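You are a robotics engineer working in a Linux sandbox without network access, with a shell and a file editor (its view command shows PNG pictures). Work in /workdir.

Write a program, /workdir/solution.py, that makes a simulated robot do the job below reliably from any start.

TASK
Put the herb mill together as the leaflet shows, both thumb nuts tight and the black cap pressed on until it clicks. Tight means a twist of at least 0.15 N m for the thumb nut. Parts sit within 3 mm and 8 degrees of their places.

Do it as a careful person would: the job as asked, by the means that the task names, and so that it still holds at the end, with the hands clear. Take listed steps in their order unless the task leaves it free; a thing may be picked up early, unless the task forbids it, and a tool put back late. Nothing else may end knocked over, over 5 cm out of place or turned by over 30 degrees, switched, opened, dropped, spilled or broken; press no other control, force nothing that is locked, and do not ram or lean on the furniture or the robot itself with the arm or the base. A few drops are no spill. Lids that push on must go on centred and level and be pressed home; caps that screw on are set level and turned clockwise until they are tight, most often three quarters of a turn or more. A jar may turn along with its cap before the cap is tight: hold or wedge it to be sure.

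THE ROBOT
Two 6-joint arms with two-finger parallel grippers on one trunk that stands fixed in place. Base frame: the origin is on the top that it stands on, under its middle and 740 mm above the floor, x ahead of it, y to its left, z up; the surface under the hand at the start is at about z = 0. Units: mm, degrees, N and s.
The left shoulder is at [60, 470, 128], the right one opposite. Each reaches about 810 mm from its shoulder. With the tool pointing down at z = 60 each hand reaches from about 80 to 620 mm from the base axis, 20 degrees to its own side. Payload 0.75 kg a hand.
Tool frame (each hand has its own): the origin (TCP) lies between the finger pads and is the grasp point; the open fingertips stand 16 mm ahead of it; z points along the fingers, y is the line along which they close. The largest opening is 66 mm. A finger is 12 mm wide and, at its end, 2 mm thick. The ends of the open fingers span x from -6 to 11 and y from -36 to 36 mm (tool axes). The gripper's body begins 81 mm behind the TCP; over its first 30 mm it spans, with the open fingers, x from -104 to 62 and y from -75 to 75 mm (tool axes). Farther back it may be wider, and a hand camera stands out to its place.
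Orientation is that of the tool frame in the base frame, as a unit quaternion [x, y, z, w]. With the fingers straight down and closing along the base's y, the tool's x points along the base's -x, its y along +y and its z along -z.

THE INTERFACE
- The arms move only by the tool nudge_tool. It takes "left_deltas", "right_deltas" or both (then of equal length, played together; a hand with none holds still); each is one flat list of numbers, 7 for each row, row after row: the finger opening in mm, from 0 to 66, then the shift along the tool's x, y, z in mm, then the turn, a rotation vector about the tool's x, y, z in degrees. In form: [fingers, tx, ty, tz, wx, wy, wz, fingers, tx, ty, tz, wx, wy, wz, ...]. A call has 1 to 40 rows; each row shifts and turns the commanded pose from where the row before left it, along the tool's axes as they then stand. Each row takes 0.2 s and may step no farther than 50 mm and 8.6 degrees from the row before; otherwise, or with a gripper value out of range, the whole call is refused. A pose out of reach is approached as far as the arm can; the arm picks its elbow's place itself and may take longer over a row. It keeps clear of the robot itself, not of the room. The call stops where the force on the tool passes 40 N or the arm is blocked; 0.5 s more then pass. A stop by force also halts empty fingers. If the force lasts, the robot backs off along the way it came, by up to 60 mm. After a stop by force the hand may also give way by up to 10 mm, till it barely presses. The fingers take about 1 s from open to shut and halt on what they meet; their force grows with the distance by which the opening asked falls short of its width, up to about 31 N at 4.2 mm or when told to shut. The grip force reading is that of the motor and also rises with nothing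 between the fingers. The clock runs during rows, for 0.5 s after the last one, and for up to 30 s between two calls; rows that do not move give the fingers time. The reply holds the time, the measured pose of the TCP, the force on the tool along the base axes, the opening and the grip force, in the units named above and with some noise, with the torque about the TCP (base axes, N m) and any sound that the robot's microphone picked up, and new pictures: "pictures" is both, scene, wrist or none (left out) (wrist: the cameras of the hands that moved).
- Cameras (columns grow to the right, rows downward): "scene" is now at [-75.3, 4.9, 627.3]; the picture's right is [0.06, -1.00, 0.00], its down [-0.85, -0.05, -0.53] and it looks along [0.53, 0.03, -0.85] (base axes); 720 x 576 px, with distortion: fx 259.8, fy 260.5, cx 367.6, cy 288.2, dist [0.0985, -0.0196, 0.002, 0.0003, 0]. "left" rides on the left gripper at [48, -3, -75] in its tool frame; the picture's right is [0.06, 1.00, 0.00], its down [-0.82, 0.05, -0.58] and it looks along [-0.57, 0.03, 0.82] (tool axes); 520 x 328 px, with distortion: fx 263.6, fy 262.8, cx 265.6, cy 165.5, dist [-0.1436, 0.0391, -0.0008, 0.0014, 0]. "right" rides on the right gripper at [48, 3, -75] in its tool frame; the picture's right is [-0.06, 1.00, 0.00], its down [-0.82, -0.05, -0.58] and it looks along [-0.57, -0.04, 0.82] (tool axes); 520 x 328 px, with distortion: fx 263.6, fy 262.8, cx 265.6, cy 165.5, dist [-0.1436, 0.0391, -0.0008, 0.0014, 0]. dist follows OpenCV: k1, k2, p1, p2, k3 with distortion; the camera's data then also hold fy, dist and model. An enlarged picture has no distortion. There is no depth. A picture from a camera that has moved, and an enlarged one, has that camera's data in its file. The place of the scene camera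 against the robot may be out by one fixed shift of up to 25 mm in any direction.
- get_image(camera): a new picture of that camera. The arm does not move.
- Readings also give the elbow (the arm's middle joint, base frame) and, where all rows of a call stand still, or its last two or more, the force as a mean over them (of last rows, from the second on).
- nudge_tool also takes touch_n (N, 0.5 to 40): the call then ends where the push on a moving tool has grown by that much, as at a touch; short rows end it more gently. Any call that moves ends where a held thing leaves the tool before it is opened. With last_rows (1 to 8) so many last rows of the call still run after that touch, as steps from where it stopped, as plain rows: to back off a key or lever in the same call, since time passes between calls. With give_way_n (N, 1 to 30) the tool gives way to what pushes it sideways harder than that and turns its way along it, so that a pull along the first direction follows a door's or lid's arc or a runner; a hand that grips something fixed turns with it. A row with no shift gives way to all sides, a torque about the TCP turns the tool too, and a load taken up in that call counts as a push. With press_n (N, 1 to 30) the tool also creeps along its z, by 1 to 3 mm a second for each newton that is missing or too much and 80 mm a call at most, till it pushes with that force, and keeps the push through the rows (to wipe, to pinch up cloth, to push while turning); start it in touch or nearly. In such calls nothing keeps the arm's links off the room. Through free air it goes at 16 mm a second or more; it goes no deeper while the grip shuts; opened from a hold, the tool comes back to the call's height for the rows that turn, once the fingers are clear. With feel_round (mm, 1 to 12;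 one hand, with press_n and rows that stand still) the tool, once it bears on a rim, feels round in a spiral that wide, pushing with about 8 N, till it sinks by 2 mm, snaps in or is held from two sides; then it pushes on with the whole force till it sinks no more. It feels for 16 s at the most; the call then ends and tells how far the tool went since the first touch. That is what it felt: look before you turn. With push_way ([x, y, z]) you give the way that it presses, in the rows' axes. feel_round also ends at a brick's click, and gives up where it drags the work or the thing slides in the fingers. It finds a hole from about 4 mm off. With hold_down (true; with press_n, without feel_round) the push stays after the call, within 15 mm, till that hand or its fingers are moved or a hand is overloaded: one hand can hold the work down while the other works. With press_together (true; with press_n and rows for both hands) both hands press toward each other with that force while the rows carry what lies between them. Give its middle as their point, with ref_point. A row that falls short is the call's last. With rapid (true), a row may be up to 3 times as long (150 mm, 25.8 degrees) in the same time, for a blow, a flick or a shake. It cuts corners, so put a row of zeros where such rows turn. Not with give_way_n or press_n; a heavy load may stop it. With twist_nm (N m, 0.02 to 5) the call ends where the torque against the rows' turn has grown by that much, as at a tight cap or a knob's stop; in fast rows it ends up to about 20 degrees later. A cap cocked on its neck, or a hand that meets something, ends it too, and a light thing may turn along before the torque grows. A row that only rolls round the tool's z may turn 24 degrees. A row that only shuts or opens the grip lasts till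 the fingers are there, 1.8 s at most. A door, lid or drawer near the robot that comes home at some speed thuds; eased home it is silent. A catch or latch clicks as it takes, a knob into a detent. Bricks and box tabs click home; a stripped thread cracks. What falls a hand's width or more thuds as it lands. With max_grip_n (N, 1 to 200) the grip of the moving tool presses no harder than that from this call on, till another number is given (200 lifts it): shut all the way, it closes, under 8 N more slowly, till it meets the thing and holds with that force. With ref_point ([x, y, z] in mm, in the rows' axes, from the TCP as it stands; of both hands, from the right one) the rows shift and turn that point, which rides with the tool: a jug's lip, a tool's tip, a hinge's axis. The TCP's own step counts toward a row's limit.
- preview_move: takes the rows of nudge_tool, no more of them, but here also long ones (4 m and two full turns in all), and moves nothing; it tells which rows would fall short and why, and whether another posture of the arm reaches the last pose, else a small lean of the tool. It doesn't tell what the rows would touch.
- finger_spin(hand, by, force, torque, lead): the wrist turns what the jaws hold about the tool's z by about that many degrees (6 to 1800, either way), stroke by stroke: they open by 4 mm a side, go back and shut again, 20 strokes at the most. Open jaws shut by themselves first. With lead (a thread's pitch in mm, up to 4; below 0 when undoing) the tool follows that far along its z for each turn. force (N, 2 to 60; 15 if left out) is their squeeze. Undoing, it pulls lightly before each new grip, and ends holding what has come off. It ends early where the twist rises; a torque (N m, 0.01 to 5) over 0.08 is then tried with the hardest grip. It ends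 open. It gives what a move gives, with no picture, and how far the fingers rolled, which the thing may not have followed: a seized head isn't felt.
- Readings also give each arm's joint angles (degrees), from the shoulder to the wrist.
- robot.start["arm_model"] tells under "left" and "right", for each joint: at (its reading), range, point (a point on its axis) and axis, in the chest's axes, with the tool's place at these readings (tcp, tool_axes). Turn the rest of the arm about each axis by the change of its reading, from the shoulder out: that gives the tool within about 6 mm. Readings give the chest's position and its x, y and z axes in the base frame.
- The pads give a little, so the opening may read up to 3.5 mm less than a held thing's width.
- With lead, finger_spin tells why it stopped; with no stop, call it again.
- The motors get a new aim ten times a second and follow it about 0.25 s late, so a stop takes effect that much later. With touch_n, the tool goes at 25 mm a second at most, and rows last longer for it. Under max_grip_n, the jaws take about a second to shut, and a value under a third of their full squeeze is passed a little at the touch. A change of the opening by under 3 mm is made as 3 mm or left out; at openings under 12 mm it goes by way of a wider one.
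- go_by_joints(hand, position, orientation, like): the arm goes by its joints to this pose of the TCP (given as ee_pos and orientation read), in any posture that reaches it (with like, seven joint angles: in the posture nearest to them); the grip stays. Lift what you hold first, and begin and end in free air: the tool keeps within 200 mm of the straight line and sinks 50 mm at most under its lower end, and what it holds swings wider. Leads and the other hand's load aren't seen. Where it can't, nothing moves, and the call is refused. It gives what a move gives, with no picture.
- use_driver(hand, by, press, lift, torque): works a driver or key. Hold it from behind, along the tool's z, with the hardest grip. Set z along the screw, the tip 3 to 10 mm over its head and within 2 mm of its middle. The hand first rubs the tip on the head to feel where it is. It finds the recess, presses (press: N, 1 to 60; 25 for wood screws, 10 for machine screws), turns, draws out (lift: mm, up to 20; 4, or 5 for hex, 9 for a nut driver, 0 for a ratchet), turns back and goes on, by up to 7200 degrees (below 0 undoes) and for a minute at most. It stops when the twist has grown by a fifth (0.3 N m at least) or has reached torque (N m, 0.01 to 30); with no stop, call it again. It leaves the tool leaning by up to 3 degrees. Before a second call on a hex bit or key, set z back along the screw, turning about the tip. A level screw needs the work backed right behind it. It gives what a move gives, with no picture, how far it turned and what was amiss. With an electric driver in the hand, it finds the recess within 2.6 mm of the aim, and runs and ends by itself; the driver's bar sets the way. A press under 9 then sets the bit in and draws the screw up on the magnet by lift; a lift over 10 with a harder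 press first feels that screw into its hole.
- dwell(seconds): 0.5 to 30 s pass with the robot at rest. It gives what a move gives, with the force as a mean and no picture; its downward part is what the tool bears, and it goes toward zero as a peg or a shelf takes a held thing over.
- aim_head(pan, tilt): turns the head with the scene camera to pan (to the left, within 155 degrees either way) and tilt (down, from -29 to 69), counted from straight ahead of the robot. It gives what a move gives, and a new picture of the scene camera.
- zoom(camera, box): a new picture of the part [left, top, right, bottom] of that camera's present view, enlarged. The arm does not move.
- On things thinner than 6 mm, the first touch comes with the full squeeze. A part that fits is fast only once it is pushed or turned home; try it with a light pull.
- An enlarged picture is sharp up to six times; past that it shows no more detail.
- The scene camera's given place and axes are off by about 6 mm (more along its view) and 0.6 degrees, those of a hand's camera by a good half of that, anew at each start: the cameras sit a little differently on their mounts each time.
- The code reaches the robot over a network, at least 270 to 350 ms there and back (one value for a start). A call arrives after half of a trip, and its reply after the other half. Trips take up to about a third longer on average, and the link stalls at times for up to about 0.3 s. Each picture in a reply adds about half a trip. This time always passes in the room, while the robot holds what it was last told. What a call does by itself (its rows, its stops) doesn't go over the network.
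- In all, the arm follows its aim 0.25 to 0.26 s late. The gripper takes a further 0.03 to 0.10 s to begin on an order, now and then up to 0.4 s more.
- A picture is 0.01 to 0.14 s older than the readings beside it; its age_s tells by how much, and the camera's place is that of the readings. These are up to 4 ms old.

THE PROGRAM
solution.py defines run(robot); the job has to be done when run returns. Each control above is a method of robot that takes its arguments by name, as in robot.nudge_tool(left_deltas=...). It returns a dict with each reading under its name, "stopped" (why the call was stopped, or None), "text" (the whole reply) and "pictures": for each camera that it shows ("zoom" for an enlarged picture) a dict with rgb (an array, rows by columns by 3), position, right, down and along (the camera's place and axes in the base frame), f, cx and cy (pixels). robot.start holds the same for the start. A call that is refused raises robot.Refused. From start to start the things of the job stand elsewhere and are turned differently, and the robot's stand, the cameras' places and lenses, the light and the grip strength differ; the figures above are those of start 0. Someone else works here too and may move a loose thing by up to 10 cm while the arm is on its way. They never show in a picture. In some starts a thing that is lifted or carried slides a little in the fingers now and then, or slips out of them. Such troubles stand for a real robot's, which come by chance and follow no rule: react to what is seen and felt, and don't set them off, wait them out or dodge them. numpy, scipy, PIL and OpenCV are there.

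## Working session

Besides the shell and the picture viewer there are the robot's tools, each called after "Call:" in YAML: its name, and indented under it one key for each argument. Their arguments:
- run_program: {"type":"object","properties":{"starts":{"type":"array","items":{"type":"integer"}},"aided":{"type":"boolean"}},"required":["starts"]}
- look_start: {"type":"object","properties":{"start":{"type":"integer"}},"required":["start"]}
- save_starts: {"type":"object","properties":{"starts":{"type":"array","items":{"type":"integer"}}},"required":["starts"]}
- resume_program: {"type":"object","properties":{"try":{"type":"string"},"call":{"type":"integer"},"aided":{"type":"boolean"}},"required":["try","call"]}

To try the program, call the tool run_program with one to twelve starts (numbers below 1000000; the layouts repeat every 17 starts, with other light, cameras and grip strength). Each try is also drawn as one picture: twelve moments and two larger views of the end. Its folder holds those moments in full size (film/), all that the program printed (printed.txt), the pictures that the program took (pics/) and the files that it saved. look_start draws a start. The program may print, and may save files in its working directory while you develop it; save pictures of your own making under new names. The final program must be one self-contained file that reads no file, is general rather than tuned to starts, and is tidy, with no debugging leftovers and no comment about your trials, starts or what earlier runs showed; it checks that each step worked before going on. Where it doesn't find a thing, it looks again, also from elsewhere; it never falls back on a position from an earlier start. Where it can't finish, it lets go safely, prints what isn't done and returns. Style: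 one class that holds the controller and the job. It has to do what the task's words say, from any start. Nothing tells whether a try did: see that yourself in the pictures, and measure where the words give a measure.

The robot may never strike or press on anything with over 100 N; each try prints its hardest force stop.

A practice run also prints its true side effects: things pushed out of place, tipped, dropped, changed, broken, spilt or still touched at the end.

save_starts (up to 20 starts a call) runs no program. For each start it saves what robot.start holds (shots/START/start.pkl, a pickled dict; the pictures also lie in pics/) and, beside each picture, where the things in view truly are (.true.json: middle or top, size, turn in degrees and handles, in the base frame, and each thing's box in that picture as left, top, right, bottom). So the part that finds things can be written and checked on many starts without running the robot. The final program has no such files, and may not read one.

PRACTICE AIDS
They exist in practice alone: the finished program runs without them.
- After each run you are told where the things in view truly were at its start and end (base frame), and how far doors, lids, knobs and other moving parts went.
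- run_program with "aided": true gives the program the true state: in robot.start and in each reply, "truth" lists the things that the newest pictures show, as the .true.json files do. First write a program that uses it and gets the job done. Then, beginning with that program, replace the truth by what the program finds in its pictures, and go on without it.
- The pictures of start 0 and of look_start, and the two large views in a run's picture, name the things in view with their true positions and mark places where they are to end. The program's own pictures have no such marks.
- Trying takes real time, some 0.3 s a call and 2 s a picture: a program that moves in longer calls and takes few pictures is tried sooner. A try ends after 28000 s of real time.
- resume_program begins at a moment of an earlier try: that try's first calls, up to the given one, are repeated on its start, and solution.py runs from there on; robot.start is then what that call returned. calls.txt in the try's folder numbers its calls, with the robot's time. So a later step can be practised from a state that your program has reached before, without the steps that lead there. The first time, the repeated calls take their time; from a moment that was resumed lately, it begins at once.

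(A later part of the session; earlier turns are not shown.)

```bash
cd /workdir/dev; ls; wc -l src/*; cp -r src src_064; ls ../runs | tail -30
```

```text
__pycache__
a.txt
a0.txt
arm.py
b.txt
b0.txt
ba.py
ba0.py
ba2.py
build.py
c.txt
core.py
d.txt
debug.py
e.py
ed.py
found.pkl
ft0.pkl
ft1.pkl
h.py
hyps0.pkl
hyps1.pkl
kin.py
lib.py
mill.py
mm.py
models.py
mon.sh
mon.txt
mont.py
mv.pkl
mv2.pkl
mv3.pkl
parts0.pkl
parts0.py
src
src_043
src_046
src_051
src_052
src_055
src_057
src_061
src_062
t1.py
t10.py
t11.py
t12.py
t13.py
t14.py
t15.py
t16.py
t17.py
t18.py
t19.py
t2.py
t20.py
t21.py
t22.py
t23.py
t24.py
t25.py
t26.py
t3.py
t30.py
t31.py
t32.py
t33.py
t34.py
t35.py
t36.py
t37.py
t38.py
t39.py
t4.py
t40.py
t41.py
t42.py
t43.py
t44.py
t45.py
t46.py
t47.py
t48.py
t49.py
t5.py
t50.py
t51.py
t52.py
t53.py
t54.py
t55.py
t56.py
t57.py
t58.py
t6.py
t60.py
t61.py
t62.py
t63.py
t64.py
t65.py
t66.py
t67.py
t68.py
t69.py
t7.py
t70.py
t71.py
t8.py
t9.py
x1.py
x10.py
x11.py
x12.py
x13.py
x14.py
x15.py
x2.py
x3.py
x4.py
x5.py
x6.py
x7.py
x8.py
x9.py
   188 src/10_geometry.py
   248 src/20_shapes.py
   284 src/30_vision.py
    84 src/40_arm.py
   440 src/50_controller.py
   184 src/60_finding.py
   372 src/70_handling.py
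    92 src/80_job.py
   171 src/85_rest.py
   118 src/90_run.py
  2181 total
061_start79
061_start80
061_start81
061_start82
061_start83
062_start84
062_start85
062_start86
062_start87
062_start88
062_start89
062_start90
062_start91
062_start94
062_start95
062_start96
062_start97
063_start7
064_start100
064_start101
064_start102
064_start103
064_start104
064_start105
064_start110
064_start127
064_start144
064_start93
064_start98
064_start99
```

```bash
cd /workdir/runs; for s in 93 127; do echo "=== $s"; ls 064_start$s | head -20; awk '/checkpoint cap/{f=1} f' 064_start$s/log.txt | cut -c1-220 | head -150; done
```

```text
=== 93
calls.txt
film
film.png
log.txt
o0051_inspect.jpg
o0053_inspect.jpg
o0057_regard.jpg
o0059_orient.jpg
o0061_orient.jpg
o0062_regard.jpg
o0068_confirm.jpg
o0068_orient.jpg
o0071_inspect.jpg
o0074_orient.jpg
o0074_search_mill.jpg
o0080_found_ring.jpg
o0083_found_ring.jpg
o0086_inspect.jpg
o0088_inspect.jpg
o0096_regard.jpg
=== checkpoint cap call 559 clock 1325.3 cpu 78
PLAN box right cost 45.4 lean 14 to [  61. -287.    0.] w 58 [array([ 68.,  18., 105.,  14.,  61.,  65.]), array([ 65.,   7., 122., -19.,  53., -74.])]
 #562 inspect box q 0.98/0.72 [ -48.2 -179.7   -1.9] t0.4 y176.3 
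 #564 inspect box q 0.96/0.69 [ -48.1 -179.9   -0.2] t0.6 y176.3 
 #565 settle t1348 tool [ -29.9 -182.    33.1] F [1.4 0.5 1.6] Mz 0.00 w 65.9 lag [ 0.4 -0.1 -0.6 -0.   0.5 -0.1]
 #568 regard box q 0.94/0.69 [ -49.8 -183.6   21.5] t1.2 y175.9 
 #568 regard box q 0.94/0.69 [ -49.8 -183.6   21.5] t1.2 y175.9 
 #570 regard box q 0.89/0.69 [  60.6 -288.1   23. ] t0.9 y-30.6 
 #570 regard box q 0.89/0.69 [  60.5 -288.2   23. ] t1.1 y-30.7 
 #571 bring t1365 [  60.1 -288.    -2.8] t0.3 y-30.0 F [-0.5  0.7  1.1] Mz 0.03 w 56.9 lag [-0.4 -0.4 -0.1 -0.  -0.2 -0.1]
 #573 let_go t1370 tool [  33.2 -275.9   73.3] F [ 0.1  0.6 -2.2] Mz -0.04 w 65.9 lag [ 0.  -1.2 -1.2  0.1  0.3 -0.8]
 #574 inspect box q 0.99/0.70 [  60.7 -288.1   -2.9] t0.3 y-30.2 
PLAN box left cost 44.2 lean 42 to [-85.   6.  16.] w 8.2 [array([ 68.,  63.,  30.,  32.,  62., 116.]), array([ 76.,  -2., 138.,  73.,  20.,  94.])]
 #578 inspect box q 0.89/0.70 [  62.7 -285.8   -2.5] t0.1 y-30.0 
 #580 inspect box q 0.89/0.65 [  61.9 -286.1    0.1] t0.6 y-30.5 
 #581 settle t1391 tool [  39.6 -263.3   44. ] F [-2.9  8.8 -0.1] Mz 0.02 w 19.9 lag [ 0.2 -0.4 -1.5  0.4  0.2  0.2]
 #584 regard box q 0.82/0.68 [  62.1 -286.6   28.8] t0.8 y-30.4 
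 #584 regard box q 0.83/0.67 [  62.1 -286.7   28.8] t0.7 y-30.3 
 #586 orient q 0.61 [ 0.04 -0.77  0.39 -0.26 -0.06  0.01]
 #587 bring t1407 [-133.1   12.9   39. ] t26.5 y-16.8 F [ 0.5 -1.4  1.5] Mz -0.01 w 7.0 lag [-0.4 -0.3  0.1  0.6 -0.1 -0.5]
 #588 bring t1409 [-118.8   12.9   36.5] t26.4 y-16.7 F [-2.7  2.7  0.2] Mz 0.11 w 7.0 lag [-0.5 -0.2 -0.8  0.4 -0.  -0.6]
 #589 orient q 0.44 [ 2.21  2.64  0.64 -0.04  0.06 -0.27]
 #590 regard box q 0.78/0.67 [-119.    12.9   36.1] t26.5 y-16.5 
 #590 regard box q 0.78/0.67 [-119.    12.9   36.1] t26.4 y-16.5 
 #591 settle t1412 [-119.    12.9   35.6] t26.6 y-16.4 F [-1.2  1.5  0.5] Mz -0.05 w 7.0 lag [-0.3 -0.1 -0.5  0.4  0.1  0.1]
 #592 descend t1414 [-118.7   14.3   29.1] t27.4 y-15.8 F [-0.9  2.5  3.2] Mz 0.01 w 7.0 lag [-0.1 -0.  -0.5  0.2  0.   0.1]
 #596 push 1.2 tip [-126.2   16.3   71.8] F [-11.4, 12.3, 6.6] q [ 67.   2. 132.  64.  46.  99.]
 #597 push 2.4 tip [-126.    16.1   71.7] F [-12.4, 9.8, 7.0] q [ 67.   2. 132.  64.  46.  99.]
 #598 push 3.6 tip [-125.9   16.    71.7] F [-16.3, 8.2, 4.9] q [ 67.   2. 132.  64.  46. 100.]
 #599 push 4.8 tip [-125.9   15.8   71.8] F [-18.4, 13.0, 8.6] q [ 67.   2. 132.  64.  46. 100.]
 #600 push 6.0 tip [-125.9   15.8   71.7] F [-21.4, 13.5, 10.7] q [ 67.   2. 132.  64.  46. 100.]
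 #602 bring t1428 [-119.3   12.3   28.5] t26.2 y-16.3 F [ 1.8 -3.8 -2.5] Mz 0.01 w 7.0 lag [-0.1 -1.3  0.2  0.7  0.4 -0.8]
 #603 bring t1430 [-117.7   16.1   34.5] t26.4 y-15.8 F [ 1.2 -4.7 -2.4] Mz 0.01 w 7.0 lag [-0.6 -1.2 -0.1  0.3  0.6 -0.4]
 #604 orient q 0.42 [ 1.87  2.85  0.99 -0.05 -0.05 -0.2 ]
 #605 regard box q 0.77/0.67 [-117.8   15.9   34.4] t26.3 y-15.8 
 #605 regard box q 0.77/0.67 [-117.7   16.    34.5] t26.4 y-15.8 
 #605 settle t1430 [-117.8   15.9   34.4] t26.3 y-15.8 F [ 1.2 -4.7 -2.4] Mz 0.01 w 7.0 lag [-0.6 -1.2 -0.1  0.3  0.6 -0.4]
 #606 descend t1434 [-119.    18.3   29.3] t27.3 y-15.6 F [-0.1  0.7  4.4] Mz 0.01 w 7.0 lag [-0.3  0.1 -0.3 -0.2  0.1  0. ]
 #610 push 1.2 tip [-125.3   18.3   72. ] F [-9.3, 7.3, 3.1] q [ 67.   2. 132.  63.  46. 100.]
 #611 push 2.4 tip [-125.3   18.2   71.9] F [-11.1, 4.8, 4.5] q [ 67.   2. 132.  64.  46.  99.]
 #612 push 3.6 tip [-125.2   18.4   71.7] F [-14.5, 6.5, 3.2] q [ 67.   2. 132.  63.  46. 100.]
 #613 push 4.8 tip [-125.1   18.2   71.8] F [-16.9, 12.1, 7.8] q [ 67.   2. 132.  64.  46. 100.]
 #614 push 6.0 tip [-125.    17.9   72.2] F [-20.3, 14.1, 9.2] q [ 67.   2. 132.  64.  46. 100.]
 #616 bring t1447 [-118.2   16.    29.2] t26.1 y-16.7 F [ 1.4 -2.5 -1.6] Mz -0.04 w 7.0 lag [ 0.3 -1.3  0.2  0.8 -0.1 -0.3]
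 #617 bring t1449 [-116.1   11.5   34.7] t26.3 y-15.9 F [-1.   1.9 -4.7] Mz 0.07 w 7.0 lag [ 0.2 -1.1 -1.1  0.6  0.2 -0.3]
 #618 orient q 0.41 [ 1.86  2.91  1.51 -0.06  0.1  -0.27]
 #619 regard box q 0.75/0.67 [-116.6   11.6   34.4] t26.7 y-15.6 
 #619 regard box q 0.75/0.67 [-116.6   11.6   34.5] t26.8 y-15.7 
 #620 settle t1452 [-118.4   11.1   34.1] t26.7 y-16.6 F [-0.1  0.3  1.8] Mz 0.11 w 7.0 lag [ 0.2 -0.3 -0.   0.6 -0.3 -0.5]
 #621 descend t1454 [-118.4   12.3   28.5] t26.9 y-16.6 F [-0.1  1.1  3. ] Mz 0.01 w 7.0 lag [ 0.3 -0.  -0.1  0.3 -0.2  0.2]
 #624 push 1.2 tip [-129.7   14.4   70.4] F [-9.9, 11.6, 2.7] q [ 68.   3. 132.  64.  45.  99.]
 #625 push 2.4 tip [-129.7   14.4   70.5] F [-12.9, 17.3, 8.1] q [ 68.   3. 132.  64.  45.  99.]
 #626 push 3.6 tip [-129.8   14.4   70.4] F [-12.9, 11.0, 4.2] q [ 68.   3. 132.  64.  45.  99.]
 #627 push 4.8 tip [-129.8   14.5   70.4] F [-17.1, 15.0, 4.2] q [ 68.   3. 132.  64.  45.  99.]
 #628 push 6.0 tip [-129.7   14.6   70.3] F [-19.3, 14.2, 6.8] q [ 68.   3. 132.  64.  45.  99.]
 #630 bring t1467 [-119.2   10.9   27.6] t26.1 y-16.9 F [ 1.8 -2.8 -1.5] Mz -0.06 w 7.0 lag [ 0.4 -1.4 -0.2  0.2 -0.2  0.3]
 #631 bring t1468 [-117.2   13.8   33.9] t26.1 y-16.1 F [-1.2 -0.7 -4.8] Mz 0.00 w 7.0 lag [-0.4 -1.3 -1.   0.4  0.3 -0.2]
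 #632 orient q 0.40 [ 2.04  2.94  1.45 -0.04  0.03 -0.27]
 #633 regard box q 0.79/0.61 [-117.2   13.2   33.9] t26.0 y-16.3 
 #633 regard box q 0.79/0.61 [-117.3   13.2   33.9] t26.0 y-16.3 
 #636 settle t1474 [-117.7   12.5   34.9] t26.5 y-16.0 F [ 0.3 -0.8 -1.1] Mz 0.01 w 7.0 lag [-0.2 -0.7 -0.5  0.2  0.5  0. ]
 #637 descend t1476 [-119.3   14.3   29.2] t27.1 y-15.9 F [-0.3  2.5  1.5] Mz -0.06 w 7.0 lag [-0.2 -0.  -0.5  0.2  0.2  0.1]
 #640 push 1.2 tip [-128.2   17.1   71.7] F [-8.9, 10.4, 3.8] q [ 68.   2. 131.  62.  46. 101.]
 #641 push 2.4 tip [-128.2   17.2   71.6] F [-12.2, 13.7, 4.9] q [ 68.   2. 131.  62.  46. 101.]
 #642 push 3.6 tip [-128.3   17.    71.7] F [-13.0, 7.9, 2.9] q [ 68.   2. 131.  62.  46. 101.]
 #643 push 4.8 tip [-128.    17.1   71.6] F [-15.0, 9.2, -0.2] q [ 68.   2. 131.  62.  46. 101.]
 #644 push 6.0 tip [-127.9   17.2   71.5] F [-17.7, 11.3, 4.0] q [ 68.   2. 131.  62.  46. 101.]
 #646 bring t1488 [-118.9   14.6   29.1] t26.2 y-16.6 F [ 1.7 -3.5 -2.4] Mz -0.07 w 7.0 lag [ 0.4 -1.1  0.1  1.  -0.1 -0.6]
 #647 bring t1490 [-119.1   21.3   34.5] t26.3 y-16.8 F [ 0.7 -3.7 -2.4] Mz 0.00 w 7.0 lag [-0.3 -1.1 -0.2  0.3  0.3  0.2]
 #648 orient q 0.61 [ 0.14 -0.15  0.03 -0.   -0.18 -0.3 ]
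 #649 regard box q 0.79/0.62 [-118.4   21.2   34.5] t25.9 y-17.1 
 #649 regard box q 0.79/0.62 [-118.3   21.2   34.5] t25.8 y-17.1 
 #651 settle t1494 [-118.9   19.7   34.5] t26.8 y-16.4 F [-0.8  1.9  0.2] Mz -0.01 w 7.0 lag [-0.1 -0.3 -0.4  0.6 -0.3 -0.3]
 #652 descend t1497 [-118.6   19.9   29.6] t27.1 y-15.9 F [-0.9  0.6  2.6] Mz -0.05 w 7.0 lag [-0.1  0.  -0.5  0.1 -0.   0.2]
 #657 push 1.2 tip [-122.6   20.7   72.4] F [-2.2, -6.8, -2.2] q [ 67.   1. 132.  62.  46. 101.]
 #658 push 1.2 tip [-121.7   20.    71.5] F [-1.3, -7.4, -1.7] q [ 68.   1. 133.  63.  44. 100.]
 #659 push 1.2 tip [-121.4   18.4   69.4] F [-1.6, -7.0, -3.1] q [ 69.  -0. 134.  64.  40. 100.]
 #660 push 1.2 tip [-121.8   17.8   67.1] F [-1.8, -7.3, -3.0] q [ 70.  -1. 135.  64.  37. 100.]
 #661 push 1.2 tip [-121.9   17.1   65.7] F [-2.6, -6.7, -2.3] q [ 71.  -1. 135.  65.  36.  99.]
 #662 push 2.4 tip [-120.8   16.6   65.4] F [-4.5, -7.1, -2.5] q [ 71.  -2. 136.  65.  34. 100.]
 #663 push 2.4 tip [-120.8   15.5   63.9] F [-4.8, -7.0, -1.3] q [ 72.  -2. 136.  65.  32. 100.]
 #664 push 3.6 tip [-120.3   14.9   63.5] F [-10.5, -3.3, 4.3] q [ 73.  -2. 137.  66.  31.  99.]
 #665 push 4.8 tip [-119.6   14.    62.7] F [-9.3, -8.5, -1.2] q [ 73.  -2. 137.  66.  30.  99.]
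 #666 push 6.0 tip [-119.2   13.5   62. ] F [-12.5, -7.4, 3.0] q [ 74.  -2. 137.  66.  28.  99.]
 #668 bring t1519 [-119.9   20.1   29.4] t26.1 y-16.8 F [-1.8  2.7 -0.4] Mz 0.04 w 7.0 lag [-0.2 -0.2 -0.9  0.4  0.1  0.1]
 #669 bring t1521 [-117.9   12.    33.9] t27.1 y-15.8 F [-2.4 13.   2.4] Mz 0.99 w 7.0 lag [ 0.5 -0.1 -1.2  0.8 -0.3 -1. ]
 #670 orient q 0.42 [ 1.61  3.22  1.32 -0.01  0.15 -0.07]
 #671 regard box q 0.80/0.62 [-118.6   11.    33.4] t27.1 y-15.8 
 #671 regard box q 0.80/0.62 [-118.6   10.9   33.3] t27.1 y-15.8 
  #676 nudge_tool stopped in row 2 (left hand): the force on the tool passed its limit at 48 N (the readings are from after the stop); the commanded pose is now the measured one
PRINT Attempt 1 to fit the box failed: the left arm was stopped: stopped in row 2 (left hand): the force on the tool passed its limit at 48 N (the readings are from after the stop); the commanded pose is now the measured
=== checkpoint trouble676 call 676 clock 1528.8 cpu 91
 #681 regard box q 0.85/0.62 [-58.1 181.7  28.8] t2.8 y-121.2 
 #681 regard box q 0.85/0.62 [-58.  181.8  29. ] t2.6 y-121.3 
 #682 bring t1549 [-59.7 193.6  -4.1] t0.5 y-119.4 F [ 0.2 -1.6  2.6] Mz -0.01 w 7.0 lag [-0.3  0.5  0.3 -0.4  0.2  0.4]
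 #684 let_go t1554 tool [-11.  199.7  78.1] F [-0.9  0.2 -2.8] Mz 0.00 w 19.9 lag [-0.3 -0.5 -0.5 -0.4  0.3  0.4]
 #685 inspect box q 0.90/0.76 [-59.5 193.4  -4. ] t0.1 y-119.2 
STOCK {'spindle rest': '[  69.1 -159.7    0. ] t0.1 y90.0', 'box': '[-60.5 192.3   0. ] t0.1 y-119.1'} missing []
=== checkpoint stock694 call 694 clock 1562.6 cpu 95
PLAN box left cost 42.5 lean 42 to [-85.   6.  16.] w 8.2 [array([ 51.,  11., 125.,   9.,  82.,  14.]), array([ 76.,  -2., 138.,  73.,  20.,  94.])]
 #697 inspect box q 0.90/0.70 [-59.4 193.2  -3.6] t0.1 y-119.2 
 #699 inspect box q 0.91/0.66 [-59.5 193.1   0.1] t0.0 y-119.3 
 #702 settle t1587 tool [-36.7 216.6  43.4] F [0.7 0.9 2.2] Mz -0.05 w 19.9 lag [-0.1 -0.7 -0.4  0.3 -0.2  0.1]
 #705 regard box q 0.85/0.69 [-56.6 189.9  25.6] t0.7 y-118.6 
 #705 regard box q 0.85/0.69 [-56.6 189.9  25.6] t0.7 y-118.5 
 #707 orient q 0.62 [ 0.27 -0.38 -0.3   0.04 -0.1  -0.11]
 #708 bring t1604 [-133.1   15.    37.9] t26.0 y-16.2 F [1.6 0.9 2.5] Mz -0.04 w 7.0 lag [ 0.1 -0.  -0.1  0.4  0.3 -0.7]
 #709 bring t1606 [-118.4   12.8   37.6] t25.7 y-16.9 F [-1.7  2.3 -1.2] Mz 0.12 w 7.0 lag [-0.5 -0.1 -1.1  0.3  0.4 -0.5]
 #710 orient q 0.60 [ 0.01 -0.14  0.03  0.04 -0.03 -0.15]
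 #711 regard box q 0.82/0.69 [-118.5   12.8   37.3] t25.8 y-16.8 
 #711 regard box q 0.82/0.69 [-118.5   12.8   37.3] t25.8 y-16.8 
 #713 settle t1610 [-118.5   14.    34.3] t26.0 y-16.3 F [0.2 1.6 0.9] Mz 0.02 w 7.0 lag [ 0.  -0.2 -0.5  0.2  0.5 -0. ]
 #714 descend t1613 [-119.8   15.6   28.8] t26.7 y-16.2 F [0.4 0.2 2. ] Mz -0.03 w 7.0 lag [ 0.  -0.2 -0.3  0.4  0.2 -0.1]
 #716 push 1.2 tip [-124.    15.5   71.3] F [-3.9, 6.8, -1.4] q [ 68.   2. 132.  64.  45. 100.]
 #717 push 0.8 tip [-124.3   17.3   71.4] F [-7.0, 11.6, 1.9] q [ 67.   2. 132.  64.  46. 100.]
 #718 push 2.0 tip [-124.5   17.7   71.6] F [-14.4, 17.9, 8.4] q [ 67.   2. 132.  64.  46.  99.]
 #719 push 3.2 tip [-124.5   18.    71.5] F [-14.9, 12.6, 3.7] q [ 67.   2. 132.  64.  46. 100.]
 #720 push 4.4 tip [-124.4   18.1   71.3] F [-17.6, 16.5, 6.3] q [ 67.   2. 132.  63.  46. 100.]
 #721 push 5.6 tip [-124.5   17.9   71.4] F [-21.1, 18.8, 9.3] q [ 67.   2. 132.  64.  46. 100.]
 #722 push 6.8 tip [-124.5   18.    71.5] F [-23.4, 18.3, 7.6] q [ 67.   2. 132.  64.  46. 100.]
 #724 bring t1627 [-120.6   16.4   27.9] t26.4 y-16.4 F [ 1.7 -3.1 -0.4] Mz -0.01 w 7.0 lag [ 0.5 -1.  -0.1  0.6 -0.1 -0.5]
 #725 bring t1628 [-118.8   16.    37.1] t26.7 y-16.4 F [-1.  -1.6 -3.5] Mz 0.02 w 7.0 lag [-0.2 -1.1 -1.   0.2  0.1  0.2]
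 #726 orient q 0.40 [ 1.75  1.83  1.49 -0.31  0.   -0.07]
 #727 regard box q 0.80/0.69 [-118.7   16.1   37.3] t26.7 y-16.4 
 #727 regard box q 0.80/0.69 [-118.7   16.1   37.4] t26.8 y-16.5 
 #731 settle t1635 [-118.6   17.4   34.4] t25.4 y-17.8 F [0.7 0.4 0.2] Mz -0.07 w 7.0 lag [-0.2  0.  -0.5  0.1  0.5  0. ]
 #732 descend t1638 [-120.    20.8   28.2] t26.2 y-17.7 F [-1.1  1.  -0.4] Mz -0.07 w 7.0 lag [-0.2  0.1 -0.4  0.7  0.1 -0.4]
 #737 push 1.2 tip [-124.6   21.3   70.1] F [-10.6, 12.8, 4.9] q [ 67.   2. 132.  63.  46.  99.]
 #738 push 2.4 tip [-124.4   21.    70.3] F [-12.2, 10.5, 4.0] q [ 67.   2. 132.  64.  46.  99.]
 #739 push 3.6 tip [-124.4   21.    70.3] F [-15.3, 10.2, 4.5] q [ 67.   2. 132.  64.  46.  99.]
 #740 push 4.8 tip [-124.3   21.    70.1] F [-17.7, 10.5, 3.1] q [ 67.   2. 132.  64.  46. 100.]
 #741 push 6.0 tip [-124.1   20.3   70.5] F [-21.5, 16.6, 8.8] q [ 67.   2. 132.  64.  46. 100.]
 #743 bring t1653 [-119.7   18.4   27.4] t26.0 y-16.8 F [ 1.9 -4.1 -1.6] Mz -0.04 w 7.0 lag [ 0.4 -1.1  0.3  1.1 -0.2 -0.8]
 #744 bring t1654 [-118.9   10.5   36.3] t26.5 y-16.6 F [-0.3  2.2 -1.2] Mz 0.00 w 7.0 lag [ 0.3 -0.6 -0.9  0.4  0.1  0.1]
 #745 orient q 0.40 [ 1.85  2.3   2.45 -0.28  0.15 -0.03]
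 #746 regard box q 0.79/0.69 [-118.7   10.3   36.4] t26.2 y-16.7 
 #746 regard box q 0.80/0.69 [-118.7   10.3   36.3] t26.1 y-16.6 
 #747 settle t1657 [-118.8   10.1   33.6] t26.5 y-16.3 F [-1.5  0.9  1.1] Mz -0.13 w 7.0 lag [-0.1 -0.2 -0.4  0.3 -0.1  0.3]
 #748 descend t1660 [-118.    10.5   29.1] t26.9 y-15.5 F [-0.9  0.8  2.6] Mz 0.10 w 7.0 lag [-0.1  0.1 -0.4  0.   0.3  0.2]
 #752 push 1.2 tip [-127.6   16.    70.6] F [-12.6, 14.9, 6.2] q [ 68.   3. 132.  64.  46. 100.]
 #753 push 2.4 tip [-127.6   16.    70.6] F [-14.8, 18.0, 6.7] q [ 68.   3. 132.  64.  46. 100.]
 #754 push 3.6 tip [-127.5   16.5   70.2] F [-16.3, 18.9, 6.2] q [ 68.   3. 132.  64.  46. 100.]
 #755 push 4.8 tip [-127.4   16.3   70.2] F [-17.2, 20.8, 7.7] q [ 68.   3. 132.  64.  46. 100.]
 #756 push 6.0 tip [-126.9   16.1   69.8] F [-18.8, 15.0, 5.3] q [ 68.   3. 132.  64.  46. 100.]
 #758 bring t1674 [-119.6   12.5   27.2] t26.1 y-16.6 F [ 1.5 -5.1 -0.9] Mz -0.04 w 7.0 lag [ 0.5 -1.2  0.   0.5 -0.1 -0.3]
 #759 bring t1675 [-117.3   13.1   35.6] t26.3 y-16.3 F [-0.6 -2.3 -4.7] Mz 0.00 w 7.0 lag [-0.3 -1.2 -0.9  0.4  0.4  0.1]
 #760 orient q 0.41 [ 1.8   2.06  1.61 -0.26  0.08 -0.11]
 #761 regard box q 0.80/0.68 [-118.2   12.8   34.7] t26.8 y-16.2 
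 #761 regard box q 0.81/0.68 [-118.2   12.9   34.9] t27.0 y-16.3 
 #761 settle t1675 [-118.2   12.8   34.7] t26.8 y-16.2 F [-0.6 -2.3 -4.7] Mz 0.00 w 7.0 lag [-0.3 -1.2 -0.9  0.4  0.4  0.1]
=== 127
calls.txt
film
film.png
log.txt
o0051_inspect.jpg
o0053_inspect.jpg
o0057_regard.jpg
o0059_orient.jpg
o0061_orient.jpg
o0062_regard.jpg
o0077_confirm.jpg
o0077_orient.jpg
o0080_inspect.jpg
o0082_inspect.jpg
o0087_regard.jpg
o0089_orient.jpg
o0091_orient.jpg
o0092_regard.jpg
o0102_orient.jpg
o0103_regard.jpg
=== checkpoint cap call 638 clock 1440.1 cpu 97
PLAN box right cost 45.5 lean 14 to [  64. -285.    0.] w 58 [array([ 68.,  18., 105.,  13.,  61.,  65.]), array([ 65.,   8., 121., -19.,  52., -73.])]
 #641 inspect box q 0.96/0.72 [ -48.7 -180.1   -1.4] t0.3 y176.2 
 #643 inspect box q 0.94/0.69 [ -48.8 -180.    -0.4] t0.5 y176.2 
 #644 settle t1459 tool [ -30.4 -181.2   33.3] F [0.8 0.4 2.3] Mz 0.04 w 66.0 lag [ 0.2 -0.3 -0.1  0.3 -0.1 -0.1]
 #647 regard box q 0.93/0.69 [ -47.5 -179.6   23.1] t0.2 y176.1 
 #647 regard box q 0.93/0.69 [ -47.5 -179.5   23.1] t0.2 y176.1 
 #649 regard box q 0.86/0.69 [  63.7 -286.1   23.4] t0.4 y-30.5 
 #649 regard box q 0.86/0.69 [  63.7 -286.1   23.4] t0.4 y-30.5 
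 #650 bring t1476 [  63.6 -286.3   -1.8] t0.3 y-30.3 F [-0.7 -1.   0.9] Mz 0.02 w 57.0 lag [-0.4  0.  -0.3  0.2 -0.4 -0.5]
 #652 let_go t1480 tool [  38.8 -270.2   75.2] F [ 0.3  0.4 -2.9] Mz -0.02 w 66.0 lag [ 0.2 -1.4 -1.   0.3  0.1 -0.5]
 #653 inspect box q 0.94/0.69 [  64.2 -286.3   -2.6] t0.2 y-30.4 
PLAN box left cost 44.8 lean 42 to [-85.   6.  16.] w 8.2 [array([ 68.,  63.,  31.,  33.,  62., 115.]), array([ 76.,  -2., 138.,  73.,  20.,  94.])]
 #657 inspect box q 0.88/0.74 [  66.8 -283.5   -3.1] t0.3 y-30.5 
 #659 inspect box q 0.87/0.68 [  66.5 -283.6   -0.1] t0.6 y-30.6 
 #662 settle t1504 tool [  44.2 -261.1   43.7] F [0.5 1.  3.1] Mz -0.08 w 20.2 lag [ 0.  -0.4 -0.9  0.2  0.3  0. ]
 #665 regard box q 0.85/0.59 [  65.5 -283.7   22.4] t0.9 y-29.7 
 #665 regard box q 0.86/0.59 [  65.5 -283.8   22.3] t0.8 y-29.6 
 #667 orient q 0.58 [ 0.52 -0.13  0.64 -0.1  -0.07 -0.01]
 #668 bring t1519 [-133.1   15.4   38.7] t26.5 y-17.0 F [-0.2 -0.7  1.5] Mz -0.03 w 7.0 lag [-0.3 -0.1  0.2  1.  -0.3 -1.1]
 #669 bring t1521 [-118.4   14.5   36.1] t26.1 y-16.7 F [-2.7  3.2  1.7] Mz 0.07 w 7.0 lag [-0.5  0.2 -0.8  0.5 -0.1 -0.8]
 #670 orient q 0.36 [ 1.88  3.07  1.49 -0.05 -0.07 -0.13]
 #671 regard box q 0.51/0.59 [-119.    13.8   35.5] t26.4 y-17.0 
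 #671 regard box q 0.77/0.54 [-122.2   15.4   29.9] t26.7 y-17.1 
 #678 settle t1530 [-117.5   14.2   33.3] t26.1 y-16.5 F [ 1.5 -4.4 -1.4] Mz -0.07 w 7.0 lag [-0.2 -0.5 -0.5  0.4  0.6 -0.5]
 #679 descend t1533 [-119.    15.8   28.6] t27.0 y-16.6 F [-0.9  1.8  2.4] Mz 0.03 w 7.0 lag [-0.  -0.  -0.4  0.3  0.1 -0.3]
 #681 push 1.2 tip [-121.8   16.5   75. ] F [-1.7, 1.6, -0.9] q [ 67.   1. 133.  64.  45.  99.]
 #682 push 0.9 tip [-122.5   17.9   75.3] F [-6.1, 9.0, 5.1] q [ 67.   1. 132.  64.  46.  99.]
 #683 push 2.1 tip [-122.5   17.9   76.3] F [-8.5, 8.6, 7.5] q [ 67.   2. 132.  64.  46.  99.]
 #684 push 3.3 tip [-122.3   17.8   75.7] F [-10.5, 5.0, 4.2] q [ 67.   2. 132.  64.  46.  99.]
 #685 push 4.5 tip [-122.4   18.1   75.6] F [-13.1, 7.2, 3.5] q [ 67.   2. 132.  64.  46. 100.]
 #686 push 5.7 tip [-122.3   18.    75.7] F [-16.6, 10.5, 4.9] q [ 67.   2. 132.  64.  46. 100.]
 #687 push 6.9 tip [-122.    17.5   75.7] F [-19.0, 9.6, 8.0] q [ 67.   2. 132.  64.  46. 100.]
 #689 bring t1546 [-122.9   16.    26.7] t26.5 y-17.2 F [ 1.4 -2.2 -1.6] Mz -0.04 w 7.0 lag [ 0.1 -1.2 -0.2  0.4 -0.  -0.5]
 #690 bring t1548 [-120.8   18.    33.5] t26.4 y-17.4 F [-0.4  1.5 -3.6] Mz 0.04 w 7.0 lag [-0.3 -1.3 -1.  -0.1  0.   0.4]
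 #691 orient q 0.37 [ 1.78 -0.2   1.98  0.12 -0.04 -0.22]
 #692 regard box q 0.74/0.54 [-122.8   15.6   31.4] t26.5 y-18.4 
 #692 regard box q 0.78/0.55 [-118.9   17.3   34.9] t24.5 y-17.6 
 #696 settle t1554 [-118.4   17.3   33. ] t25.6 y-17.3 F [ 1.2 -1.7 -2.9] Mz 0.00 w 7.0 lag [-0.2 -1.2 -0.5  0.2  0.2 -0.4]
 #697 descend t1557 [-119.6   18.2   28.6] t26.0 y-17.5 F [-0.2  0.7  1.2] Mz 0.03 w 7.0 lag [-0.1 -0.1 -0.5 -0.1 -0.   0.3]
 #701 push 1.2 tip [-118.5   20.9   79.2] F [-3.3, 2.8, -0.9] q [ 67.   0. 132.  61.  46. 103.]
 #702 push 1.1 tip [-116.4   19.6   78.8] F [-0.1, -4.5, -1.7] q [ 67.   0. 132.  60.  45. 103.]
 #703 push 1.1 tip [-117.1   19.4   77. ] F [-0.2, -5.2, 0.0] q [ 69.  -2. 134.  62.  40. 102.]
 #704 push 1.1 tip [-117.7   17.9   75. ] F [-0.6, -4.7, -0.1] q [ 70.  -3. 135.  62.  36. 103.]
 #705 push 1.1 tip [-118.6   16.6   72.1] F [-2.6, -4.2, 1.8] q [ 71.  -3. 135.  63.  34. 103.]
 #706 push 2.3 tip [-118.1   15.9   72.4] F [-4.2, -4.5, -0.7] q [ 72.  -3. 136.  63.  33. 103.]
 #707 push 3.5 tip [-118.5   15.3   70.8] F [-7.3, -4.3, 4.1] q [ 73.  -3. 136.  63.  32. 103.]
 #708 push 4.7 tip [-118.1   15.4   70.5] F [-9.4, -3.7, 2.8] q [ 73.  -3. 136.  63.  31. 103.]
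 #709 push 5.9 tip [-117.    14.3   70.7] F [-11.1, -5.1, 3.7] q [ 73.  -3. 136.  64.  30. 103.]
 #710 push 5.9 tip [-116.5   13.3   70. ] F [-11.5, -5.0, 1.8] q [ 74.  -4. 137.  64.  29. 103.]
 #711 push 5.9 tip [-116.7   12.8   69.3] F [-11.4, -4.7, 3.2] q [ 74.  -4. 137.  63.  28. 103.]
 #713 bring t1577 [-122.1   17.9   29.5] t26.1 y-16.8 F [-1.4  2.8  0.5] Mz 0.02 w 7.0 lag [-0.5  0.2 -1.2  0.1  0.3 -0.1]
 #714 bring t1579 [-119.7   12.7   34.8] t26.2 y-16.8 F [-1.4  2.4 -1.2] Mz 0.03 w 7.0 lag [-0.4  0.1 -1.4  0.   0.3  0. ]
 #715 orient q 0.36 [ 1.93  2.95  1.77 -0.05  0.04 -0.3 ]
 #716 regard box q 0.82/0.55 [-119.2   11.7   36.4] t26.2 y-16.8 
 #716 regard box q 0.82/0.55 [-119.4   11.4   36.4] t26.4 y-16.8 
 #723 settle t1588 [-117.9   13.7   32.7] t26.6 y-15.9 F [-6.1 37.1 10.8] Mz 3.68 w 7.0 lag [ 1.3  0.6 -2.6  0.9 -0.6 -2.4]
  #724 nudge_tool stopped in row 3 (left hand): the force on the tool passed its limit at 43 N (the readings are from after the stop); the commanded pose is now the measured one
 #725 descend t1591 [-119.    14.2   33.1] t26.9 y-16.0 F [-3.3 19.7  2.3] Mz 1.75 w 7.0 lag [ 0.8 -0.1 -1.8  0.8 -0.3 -1.6]
  #726 nudge_tool stopped in row 2 (left hand): the force on the tool passed its limit at 40 N (the readings are from after the stop); the commanded pose is now the measured one
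PRINT Attempt 1 to fit the box failed: the left arm was stopped: stopped in row 2 (left hand): the force on the tool passed its limit at 40 N (the readings are from after the stop); the commanded pose is now the measured
=== checkpoint trouble726 call 726 clock 1592.1 cpu 107
 #732 regard box q 0.84/0.51 [-55.2 187.2  25.8] t0.7 y-121.2 
 #732 regard box q 0.85/0.51 [-55.1 187.4  26. ] t0.4 y-121.3 
 #733 bring t1612 [-60.2 193.6  -3.7] t0.4 y-120.5 F [ 1.4 -1.6  2.8] Mz -0.03 w 7.0 lag [-0.6 -0.2  0.   0.4  0.1 -0.2]
 #735 let_go t1617 tool [-12.4 201.9  82.6] F [-0.7 -0.7 -2.8] Mz 0.01 w 20.0 lag [-0.3 -1.2 -1.   0.   0.5  0.2]
 #736 inspect box q 0.89/0.76 [-60.  194.3  -3.2] t0.1 y-120.5 
STOCK {'spindle rest': '[  69.3 -159.7    0. ] t0.1 y89.9', 'box': '[-61.6 193.1   0. ] t0.2 y-120.5'} missing []
=== checkpoint stock744 call 744 clock 1623.7 cpu 110
PLAN box left cost 42.8 lean 42 to [-85.   6.  16.] w 8.2 [array([ 51.,  11., 126.,   9.,  82.,  13.]), array([ 76.,  -2., 138.,  73.,  20.,  94.])]
 #747 inspect box q 0.85/0.77 [-60.2 194.1  -3.5] t0.2 y-120.4 
 #749 inspect box q 0.88/0.67 [-59.9 193.6  -0.1] t0.3 y-120.4 
 #751 settle t1643 tool [-36.6 216.3  43.3] F [ 1.3 -4.1 -0.9] Mz 0.04 w 20.0 lag [-0.5 -1.4  0.  -0.2  0.2 -0.3]
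 #754 regard box q 0.82/0.59 [-57.6 191.5  27.6] t0.0 y-120.1 
 #754 regard box q 0.83/0.59 [-57.6 191.5  27.5] t0.1 y-120.0 
 #756 orient q 0.50 [ 0.43 -0.32  0.22 -0.21 -0.16  0.23]
 #757 bring t1660 [-130.3   14.3   37.9] t25.8 y-16.8 F [-0.3 -0.7  1.9] Mz -0.07 w 7.0 lag [-0.2 -0.3 -0.3 -0.   0.2  0.3]
 #758 bring t1662 [-119.8   10.5   38.2] t26.2 y-17.9 F [-3.   3.1  1.3] Mz 0.11 w 7.0 lag [-0.5 -0.6 -0.9 -0.5 -0.   0.4]
 #759 orient q 0.35 [ 2.75  2.07  3.07 -0.31  0.   -0.23]
 #760 regard box q 0.82/0.59 [-120.    10.4   37.6] t26.4 y-17.7 
 #760 regard box q 0.82/0.59 [-120.1   10.3   37.6] t26.4 y-17.6 
 #763 settle t1667 [-119.2   13.8   34.4] t25.7 y-16.8 F [-1.8  1.6 -1.1] Mz -0.12 w 7.0 lag [-0.5 -0.8 -0.9  0.5  0.2  0.1]
 #764 descend t1669 [-118.8   12.8   29.5] t26.1 y-16.3 F [-1.1  0.9  1.2] Mz -0.03 w 7.0 lag [-0.5 -0.2 -0.8 -0.3  0.5  0.5]
 #768 push 1.2 tip [-124.6   17.8   73.7] F [-7.8, 13.4, 6.9] q [ 67.   2. 132.  63.  46. 100.]
 #769 push 2.4 tip [-124.4   17.8   73.3] F [-14.7, 20.1, 7.2] q [ 67.   2. 132.  63.  46. 100.]
 #770 push 3.6 tip [-124.7   18.2   72.8] F [-17.4, 14.7, 4.1] q [ 67.   2. 132.  63.  46. 100.]
 #771 push 4.8 tip [-124.8   18.1   72.9] F [-20.3, 19.8, 8.9] q [ 67.   2. 132.  63.  46. 100.]
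 #772 push 6.0 tip [-124.8   18.2   72.8] F [-24.2, 19.8, 8.2] q [ 67.   2. 132.  63.  46. 100.]
 #774 bring t1682 [-118.4   12.8   30.5] t26.1 y-16.7 F [ 2.2 -4.  -2. ] Mz -0.09 w 7.0 lag [ 0.3 -1.4  0.1  0.5 -0.1  0.4]
 #775 bring t1684 [-118.2   17.6   34.3] t26.3 y-16.9 F [ 1.2 -3.4 -2.2] Mz 0.03 w 7.0 lag [-0.4 -1.4 -0.3 -0.3  0.5  0.8]
 #776 orient q 0.36 [ 2.63  2.46  1.48 -0.11 -0.13 -0.14]
 #777 regard box q 0.76/0.59 [-118.6   17.9   34.2] t26.5 y-16.6 
 #777 regard box q 0.77/0.59 [-118.5   17.9   34.2] t26.6 y-16.6 
 #778 settle t1686 [-118.4   15.9   36.2] t26.9 y-16.2 F [-1.3  2.1 -1.4] Mz 0.03 w 7.0 lag [-0.2 -0.7 -1.   0.1 -0.   0.4]
 #779 descend t1689 [-118.5   16.3   28.8] t27.5 y-15.7 F [-2.3  3.3  0.1] Mz 0.00 w 7.0 lag [-0.3 -0.3 -0.8 -0.1  0.2  0.5]
 #783 push 1.2 tip [-123.7   19.4   73.3] F [-11.4, 11.1, 4.5] q [ 67.   2. 133.  64.  46.  98.]
 #784 push 2.4 tip [-123.8   19.6   72.4] F [-11.7, 6.5, 10.7] q [ 67.   2. 133.  64.  45.  98.]
 #785 push 3.6 tip [-123.6   18.9   72.8] F [-11.4, 3.9, 11.2] q [ 67.   1. 133.  64.  45.  98.]
 #786 push 4.8 tip [-123.5   19.1   71.7] F [-16.0, 2.6, 7.7] q [ 67.   1. 133.  64.  45.  98.]
 #787 push 6.0 tip [-123.1   18.4   71.4] F [-18.6, 1.3, 10.7] q [ 67.   1. 133.  65.  44.  98.]
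 #789 bring t1702 [-119.2   16.    29. ] t25.7 y-16.6 F [ 2.8 -3.1 -1. ] Mz -0.11 w 7.0 lag [ 0.  -1.  -0.3  0.   0.4  0.5]
 #790 bring t1703 [-118.7    8.9   37.6] t25.9 y-17.4 F [-2.4  6.  -0.9] Mz 0.27 w 7.2 lag [-0.  -0.2 -1.3  0.   0.4  0.5]
 #791 orient q 0.25 [-1.31  2.84 -2.26  0.06  0.01 -0.05]
 #792 regard box q 0.81/0.55 [-119.6    8.5   37.2] t26.5 y-17.3 
 #792 regard box q 0.81/0.56 [-119.7    8.5   37.3] t26.7 y-17.4 
 #794 settle t1707 [-119.3   11.1   34.2] t26.0 y-17.0 F [-2.2  3.6  0.8] Mz 0.24 w 7.0 lag [-0.5 -0.2 -0.8  0.2 -0.2 -0.4]
 #795 descend t1710 [-120.1   11.2   29.2] t26.5 y-17.0 F [-5.8  9.3  6.8] Mz 0.88 w 7.0 lag [-0.5 -0.2 -0.6 -0.2 -0.3  0.1]
 #797 push 1.2 tip [-132.2   13.7   71. ] F [-4.0, -0.4, -1.8] q [ 69.   2. 132.  63.  44. 100.]
 #798 push 2.4 tip [-130.5   14.9   71.5] F [-9.0, 9.2, -1.9] q [ 69.   2. 132.  63.  44. 100.]
 #799 push 2.4 tip [-130.4   14.8   71.2] F [-11.8, 15.1, 4.1] q [ 69.   2. 132.  63.  45. 100.]
 #800 push 3.6 tip [-130.4   15.2   70.7] F [-14.0, 9.3, -2.6] q [ 69.   2. 132.  63.  44. 100.]
 #801 push 4.8 tip [-130.4   15.3   70.6] F [-15.6, 5.2, -5.3] q [ 69.   2. 132.  63.  44. 100.]
 #802 push 6.0 tip [-130.2   15.4   70.4] F [-20.0, 9.0, -1.5] q [ 69.   2. 132.  63.  44. 100.]
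 #804 bring t1721 [-118.9   11.    27.6] t25.9 y-16.2 F [ 2.7 -3.2 -1.6] Mz -0.06 w 7.0 lag [ 0.  -1.3 -0.4 -0.1  0.4  0.3]
 #805 bring t1723 [-118.3   14.3   35. ] t26.3 y-17.1 F [-1.4 -0.2 -4.8] Mz -0.01 w 7.2 lag [-0.3 -1.3 -1.5 -0.3  0.1  0.8]
 #806 orient q 0.36 [ 2.59  2.7   2.13 -0.12 -0.01 -0.22]
 #807 regard box q 0.79/0.55 [-118.8   13.5   34.6] t26.6 y-17.3 
 #807 regard box q 0.78/0.55 [-119.1   13.    34.7] t27.1 y-17.6 
 #810 settle t1727 [-118.    14.5   34.4] t26.0 y-17.4 F [-0.7  1.5 -1.1] Mz -0.07 w 7.2 lag [-0.4 -0.7 -0.7  0.6 -0.2  0. ]
 #811 descend t1730 [-116.7   13.6   28.5] t26.5 y-16.4 F [0.1 1.  0.7] Mz 0.02 w 7.0 lag [-0.3 -0.2 -0.8 -0.3  0.4  0.4]
 #814 push 1.2 tip [-128.2   17.8   72.5] F [-9.8, 11.6, 4.9] q [ 69.   1. 131.  60.  45. 102.]
 #815 push 2.4 tip [-128.3   17.8   72.6] F [-13.5, 16.8, 4.6] q [ 69.   2. 131.  60.  45. 102.]
 #816 push 3.6 tip [-128.3   17.9   72.5] F [-13.8, 11.7, 6.9] q [ 69.   1. 131.  60.  45. 102.]
 #817 push 4.8 tip [-128.2   17.8   72.5] F [-17.4, 16.6, 7.1] q [ 69.   1. 131.  60.  45. 102.]
 #818 push 6.0 tip [-128.2   17.8   72.4] F [-21.6, 18.9, 8.6] q [ 69.   1. 131.  60.  45. 102.]
 #820 bring t1741 [-118.2   12.4   28.9] t25.8 y-16.6 F [ 3.  -3.7 -1.8] Mz -0.09 w 7.0 lag [ 0.2 -1.3  0.   0.4  0.  -0. ]
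 #821 bring t1743 [-117.    20.1   32.8] t25.9 y-16.4 F [ 0.2 -3.5 -2.8] Mz -0.01 w 7.2 lag [-0.5 -1.4 -0.5 -0.7  0.6  1.1]
 #822 orient q 0.38 [ 2.65  2.69  1.36 -0.09 -0.18 -0.03]
 #823 regard box q 0.80/0.55 [-117.    20.3   33. ] t26.1 y-16.6 
 #823 regard box q 0.78/0.55 [-116.9   20.4   33.3] t26.3 y-16.8 
 #824 settle t1746 [-118.3   19.1   34.8] t26.8 y-16.0 F [ 0.3 -2.7 -3.6] Mz 0.03 w 7.2 lag [-0.3 -1.1 -0.9  0.1  0.3 -0. ]
 #825 descend t1748 [-118.2   19.5   28.6] t27.4 y-15.8 F [-1.3  1.1  1.8] Mz -0.07 w 7.0 lag [-0.2 -0.3 -0.8 -0.2  0.1  0.5]
 #833 push 1.2 tip [-121.7   19.2   65.8] F [-1.8, -6.0, -3.0] q [ 71.  -2. 135.  63.  35. 100.]
 #834 push 2.4 tip [-121.4   18.6   64.7] F [-5.2, -7.1, -0.8] q [ 72.  -2. 136.  63.  33. 100.]
 #835 push 3.6 tip [-120.8   18.3   64.5] F [-7.4, -5.3, -0.5] q [ 72.  -2. 136.  63.  33. 100.]
 #836 push 4.8 tip [-119.7   16.2   64.5] F [-9.8, -6.2, 1.5] q [ 73.  -2. 136.  65.  31. 100.]
 #837 push 4.8 tip [-119.7   15.7   63.6] F [-10.4, -5.2, 1.5] q [ 74.  -3. 137.  65.  29. 100.]
 #838 push 6.0 tip [-119.5   14.6   62.4] F [-14.1, -2.7, 5.3] q [ 74.  -3. 137.  65.  28. 100.]
 #840 bring t1767 [-112.3   18.7   28.4] t25.5 y-16.1 F [-0.2  1.9 -1. ] Mz -0.03 w 7.0 lag [ 0.4 -0.3 -1.3 -0.1  0.4  1. ]
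 #841 bring t1769 [-114.2   12.5   33.7] t26.9 y-15.3 F [-2.5 18.8  2.9] Mz 1.45 w 7.0 lag [ 1.1  0.1 -2.1 -0.1 -0.1 -0.1]
 #842 orient q 0.36 [ 2.17  3.07  2.06 -0.04  0.05 -0.3 ]
 #843 regard box q 0.80/0.56 [-114.5   10.8   33.8] t26.7 y-15.6 
 #843 regard box q 0.82/0.55 [-114.7   10.4   33.7] t26.7 y-15.6 
  #846 nudge_tool stopped in row 2 (left hand): the force on the tool passed its limit at 47 N (the readings are from after the stop); the commanded pose is now the measured one
PRINT Attempt 2 to fit the box failed: the left arm was stopped: stopped in row 2 (left hand): the force on the tool passed its limit at 47 N (the readings are from after the stop); the commanded pose is now the measured
=== checkpoint trouble846 call 846 clock 1774.1 cpu 116
 #852 regard box q 0.82/0.56 [-55.7 191.3  24.5] t1.0 y-121.4 
 #852 regard box q 0.81/0.56 [-55.7 191.3  24.5] t1.0 y-121.4 
 #853 bring t1796 [-60.3 192.4  -2.7] t0.2 y-119.6 F [ 1.  -0.3  1.3] Mz -0.05 w 7.0 lag [ 0.1 -0.4  0.2  0.3 -0.1  0.2]
 #855 let_go t1801 tool [-12.4 199.1  81.6] F [-0.1  0.  -3.1] Mz -0.04 w 20.0 lag [-0.2 -1.2 -0.7 -0.1  0.2  0.2]
```

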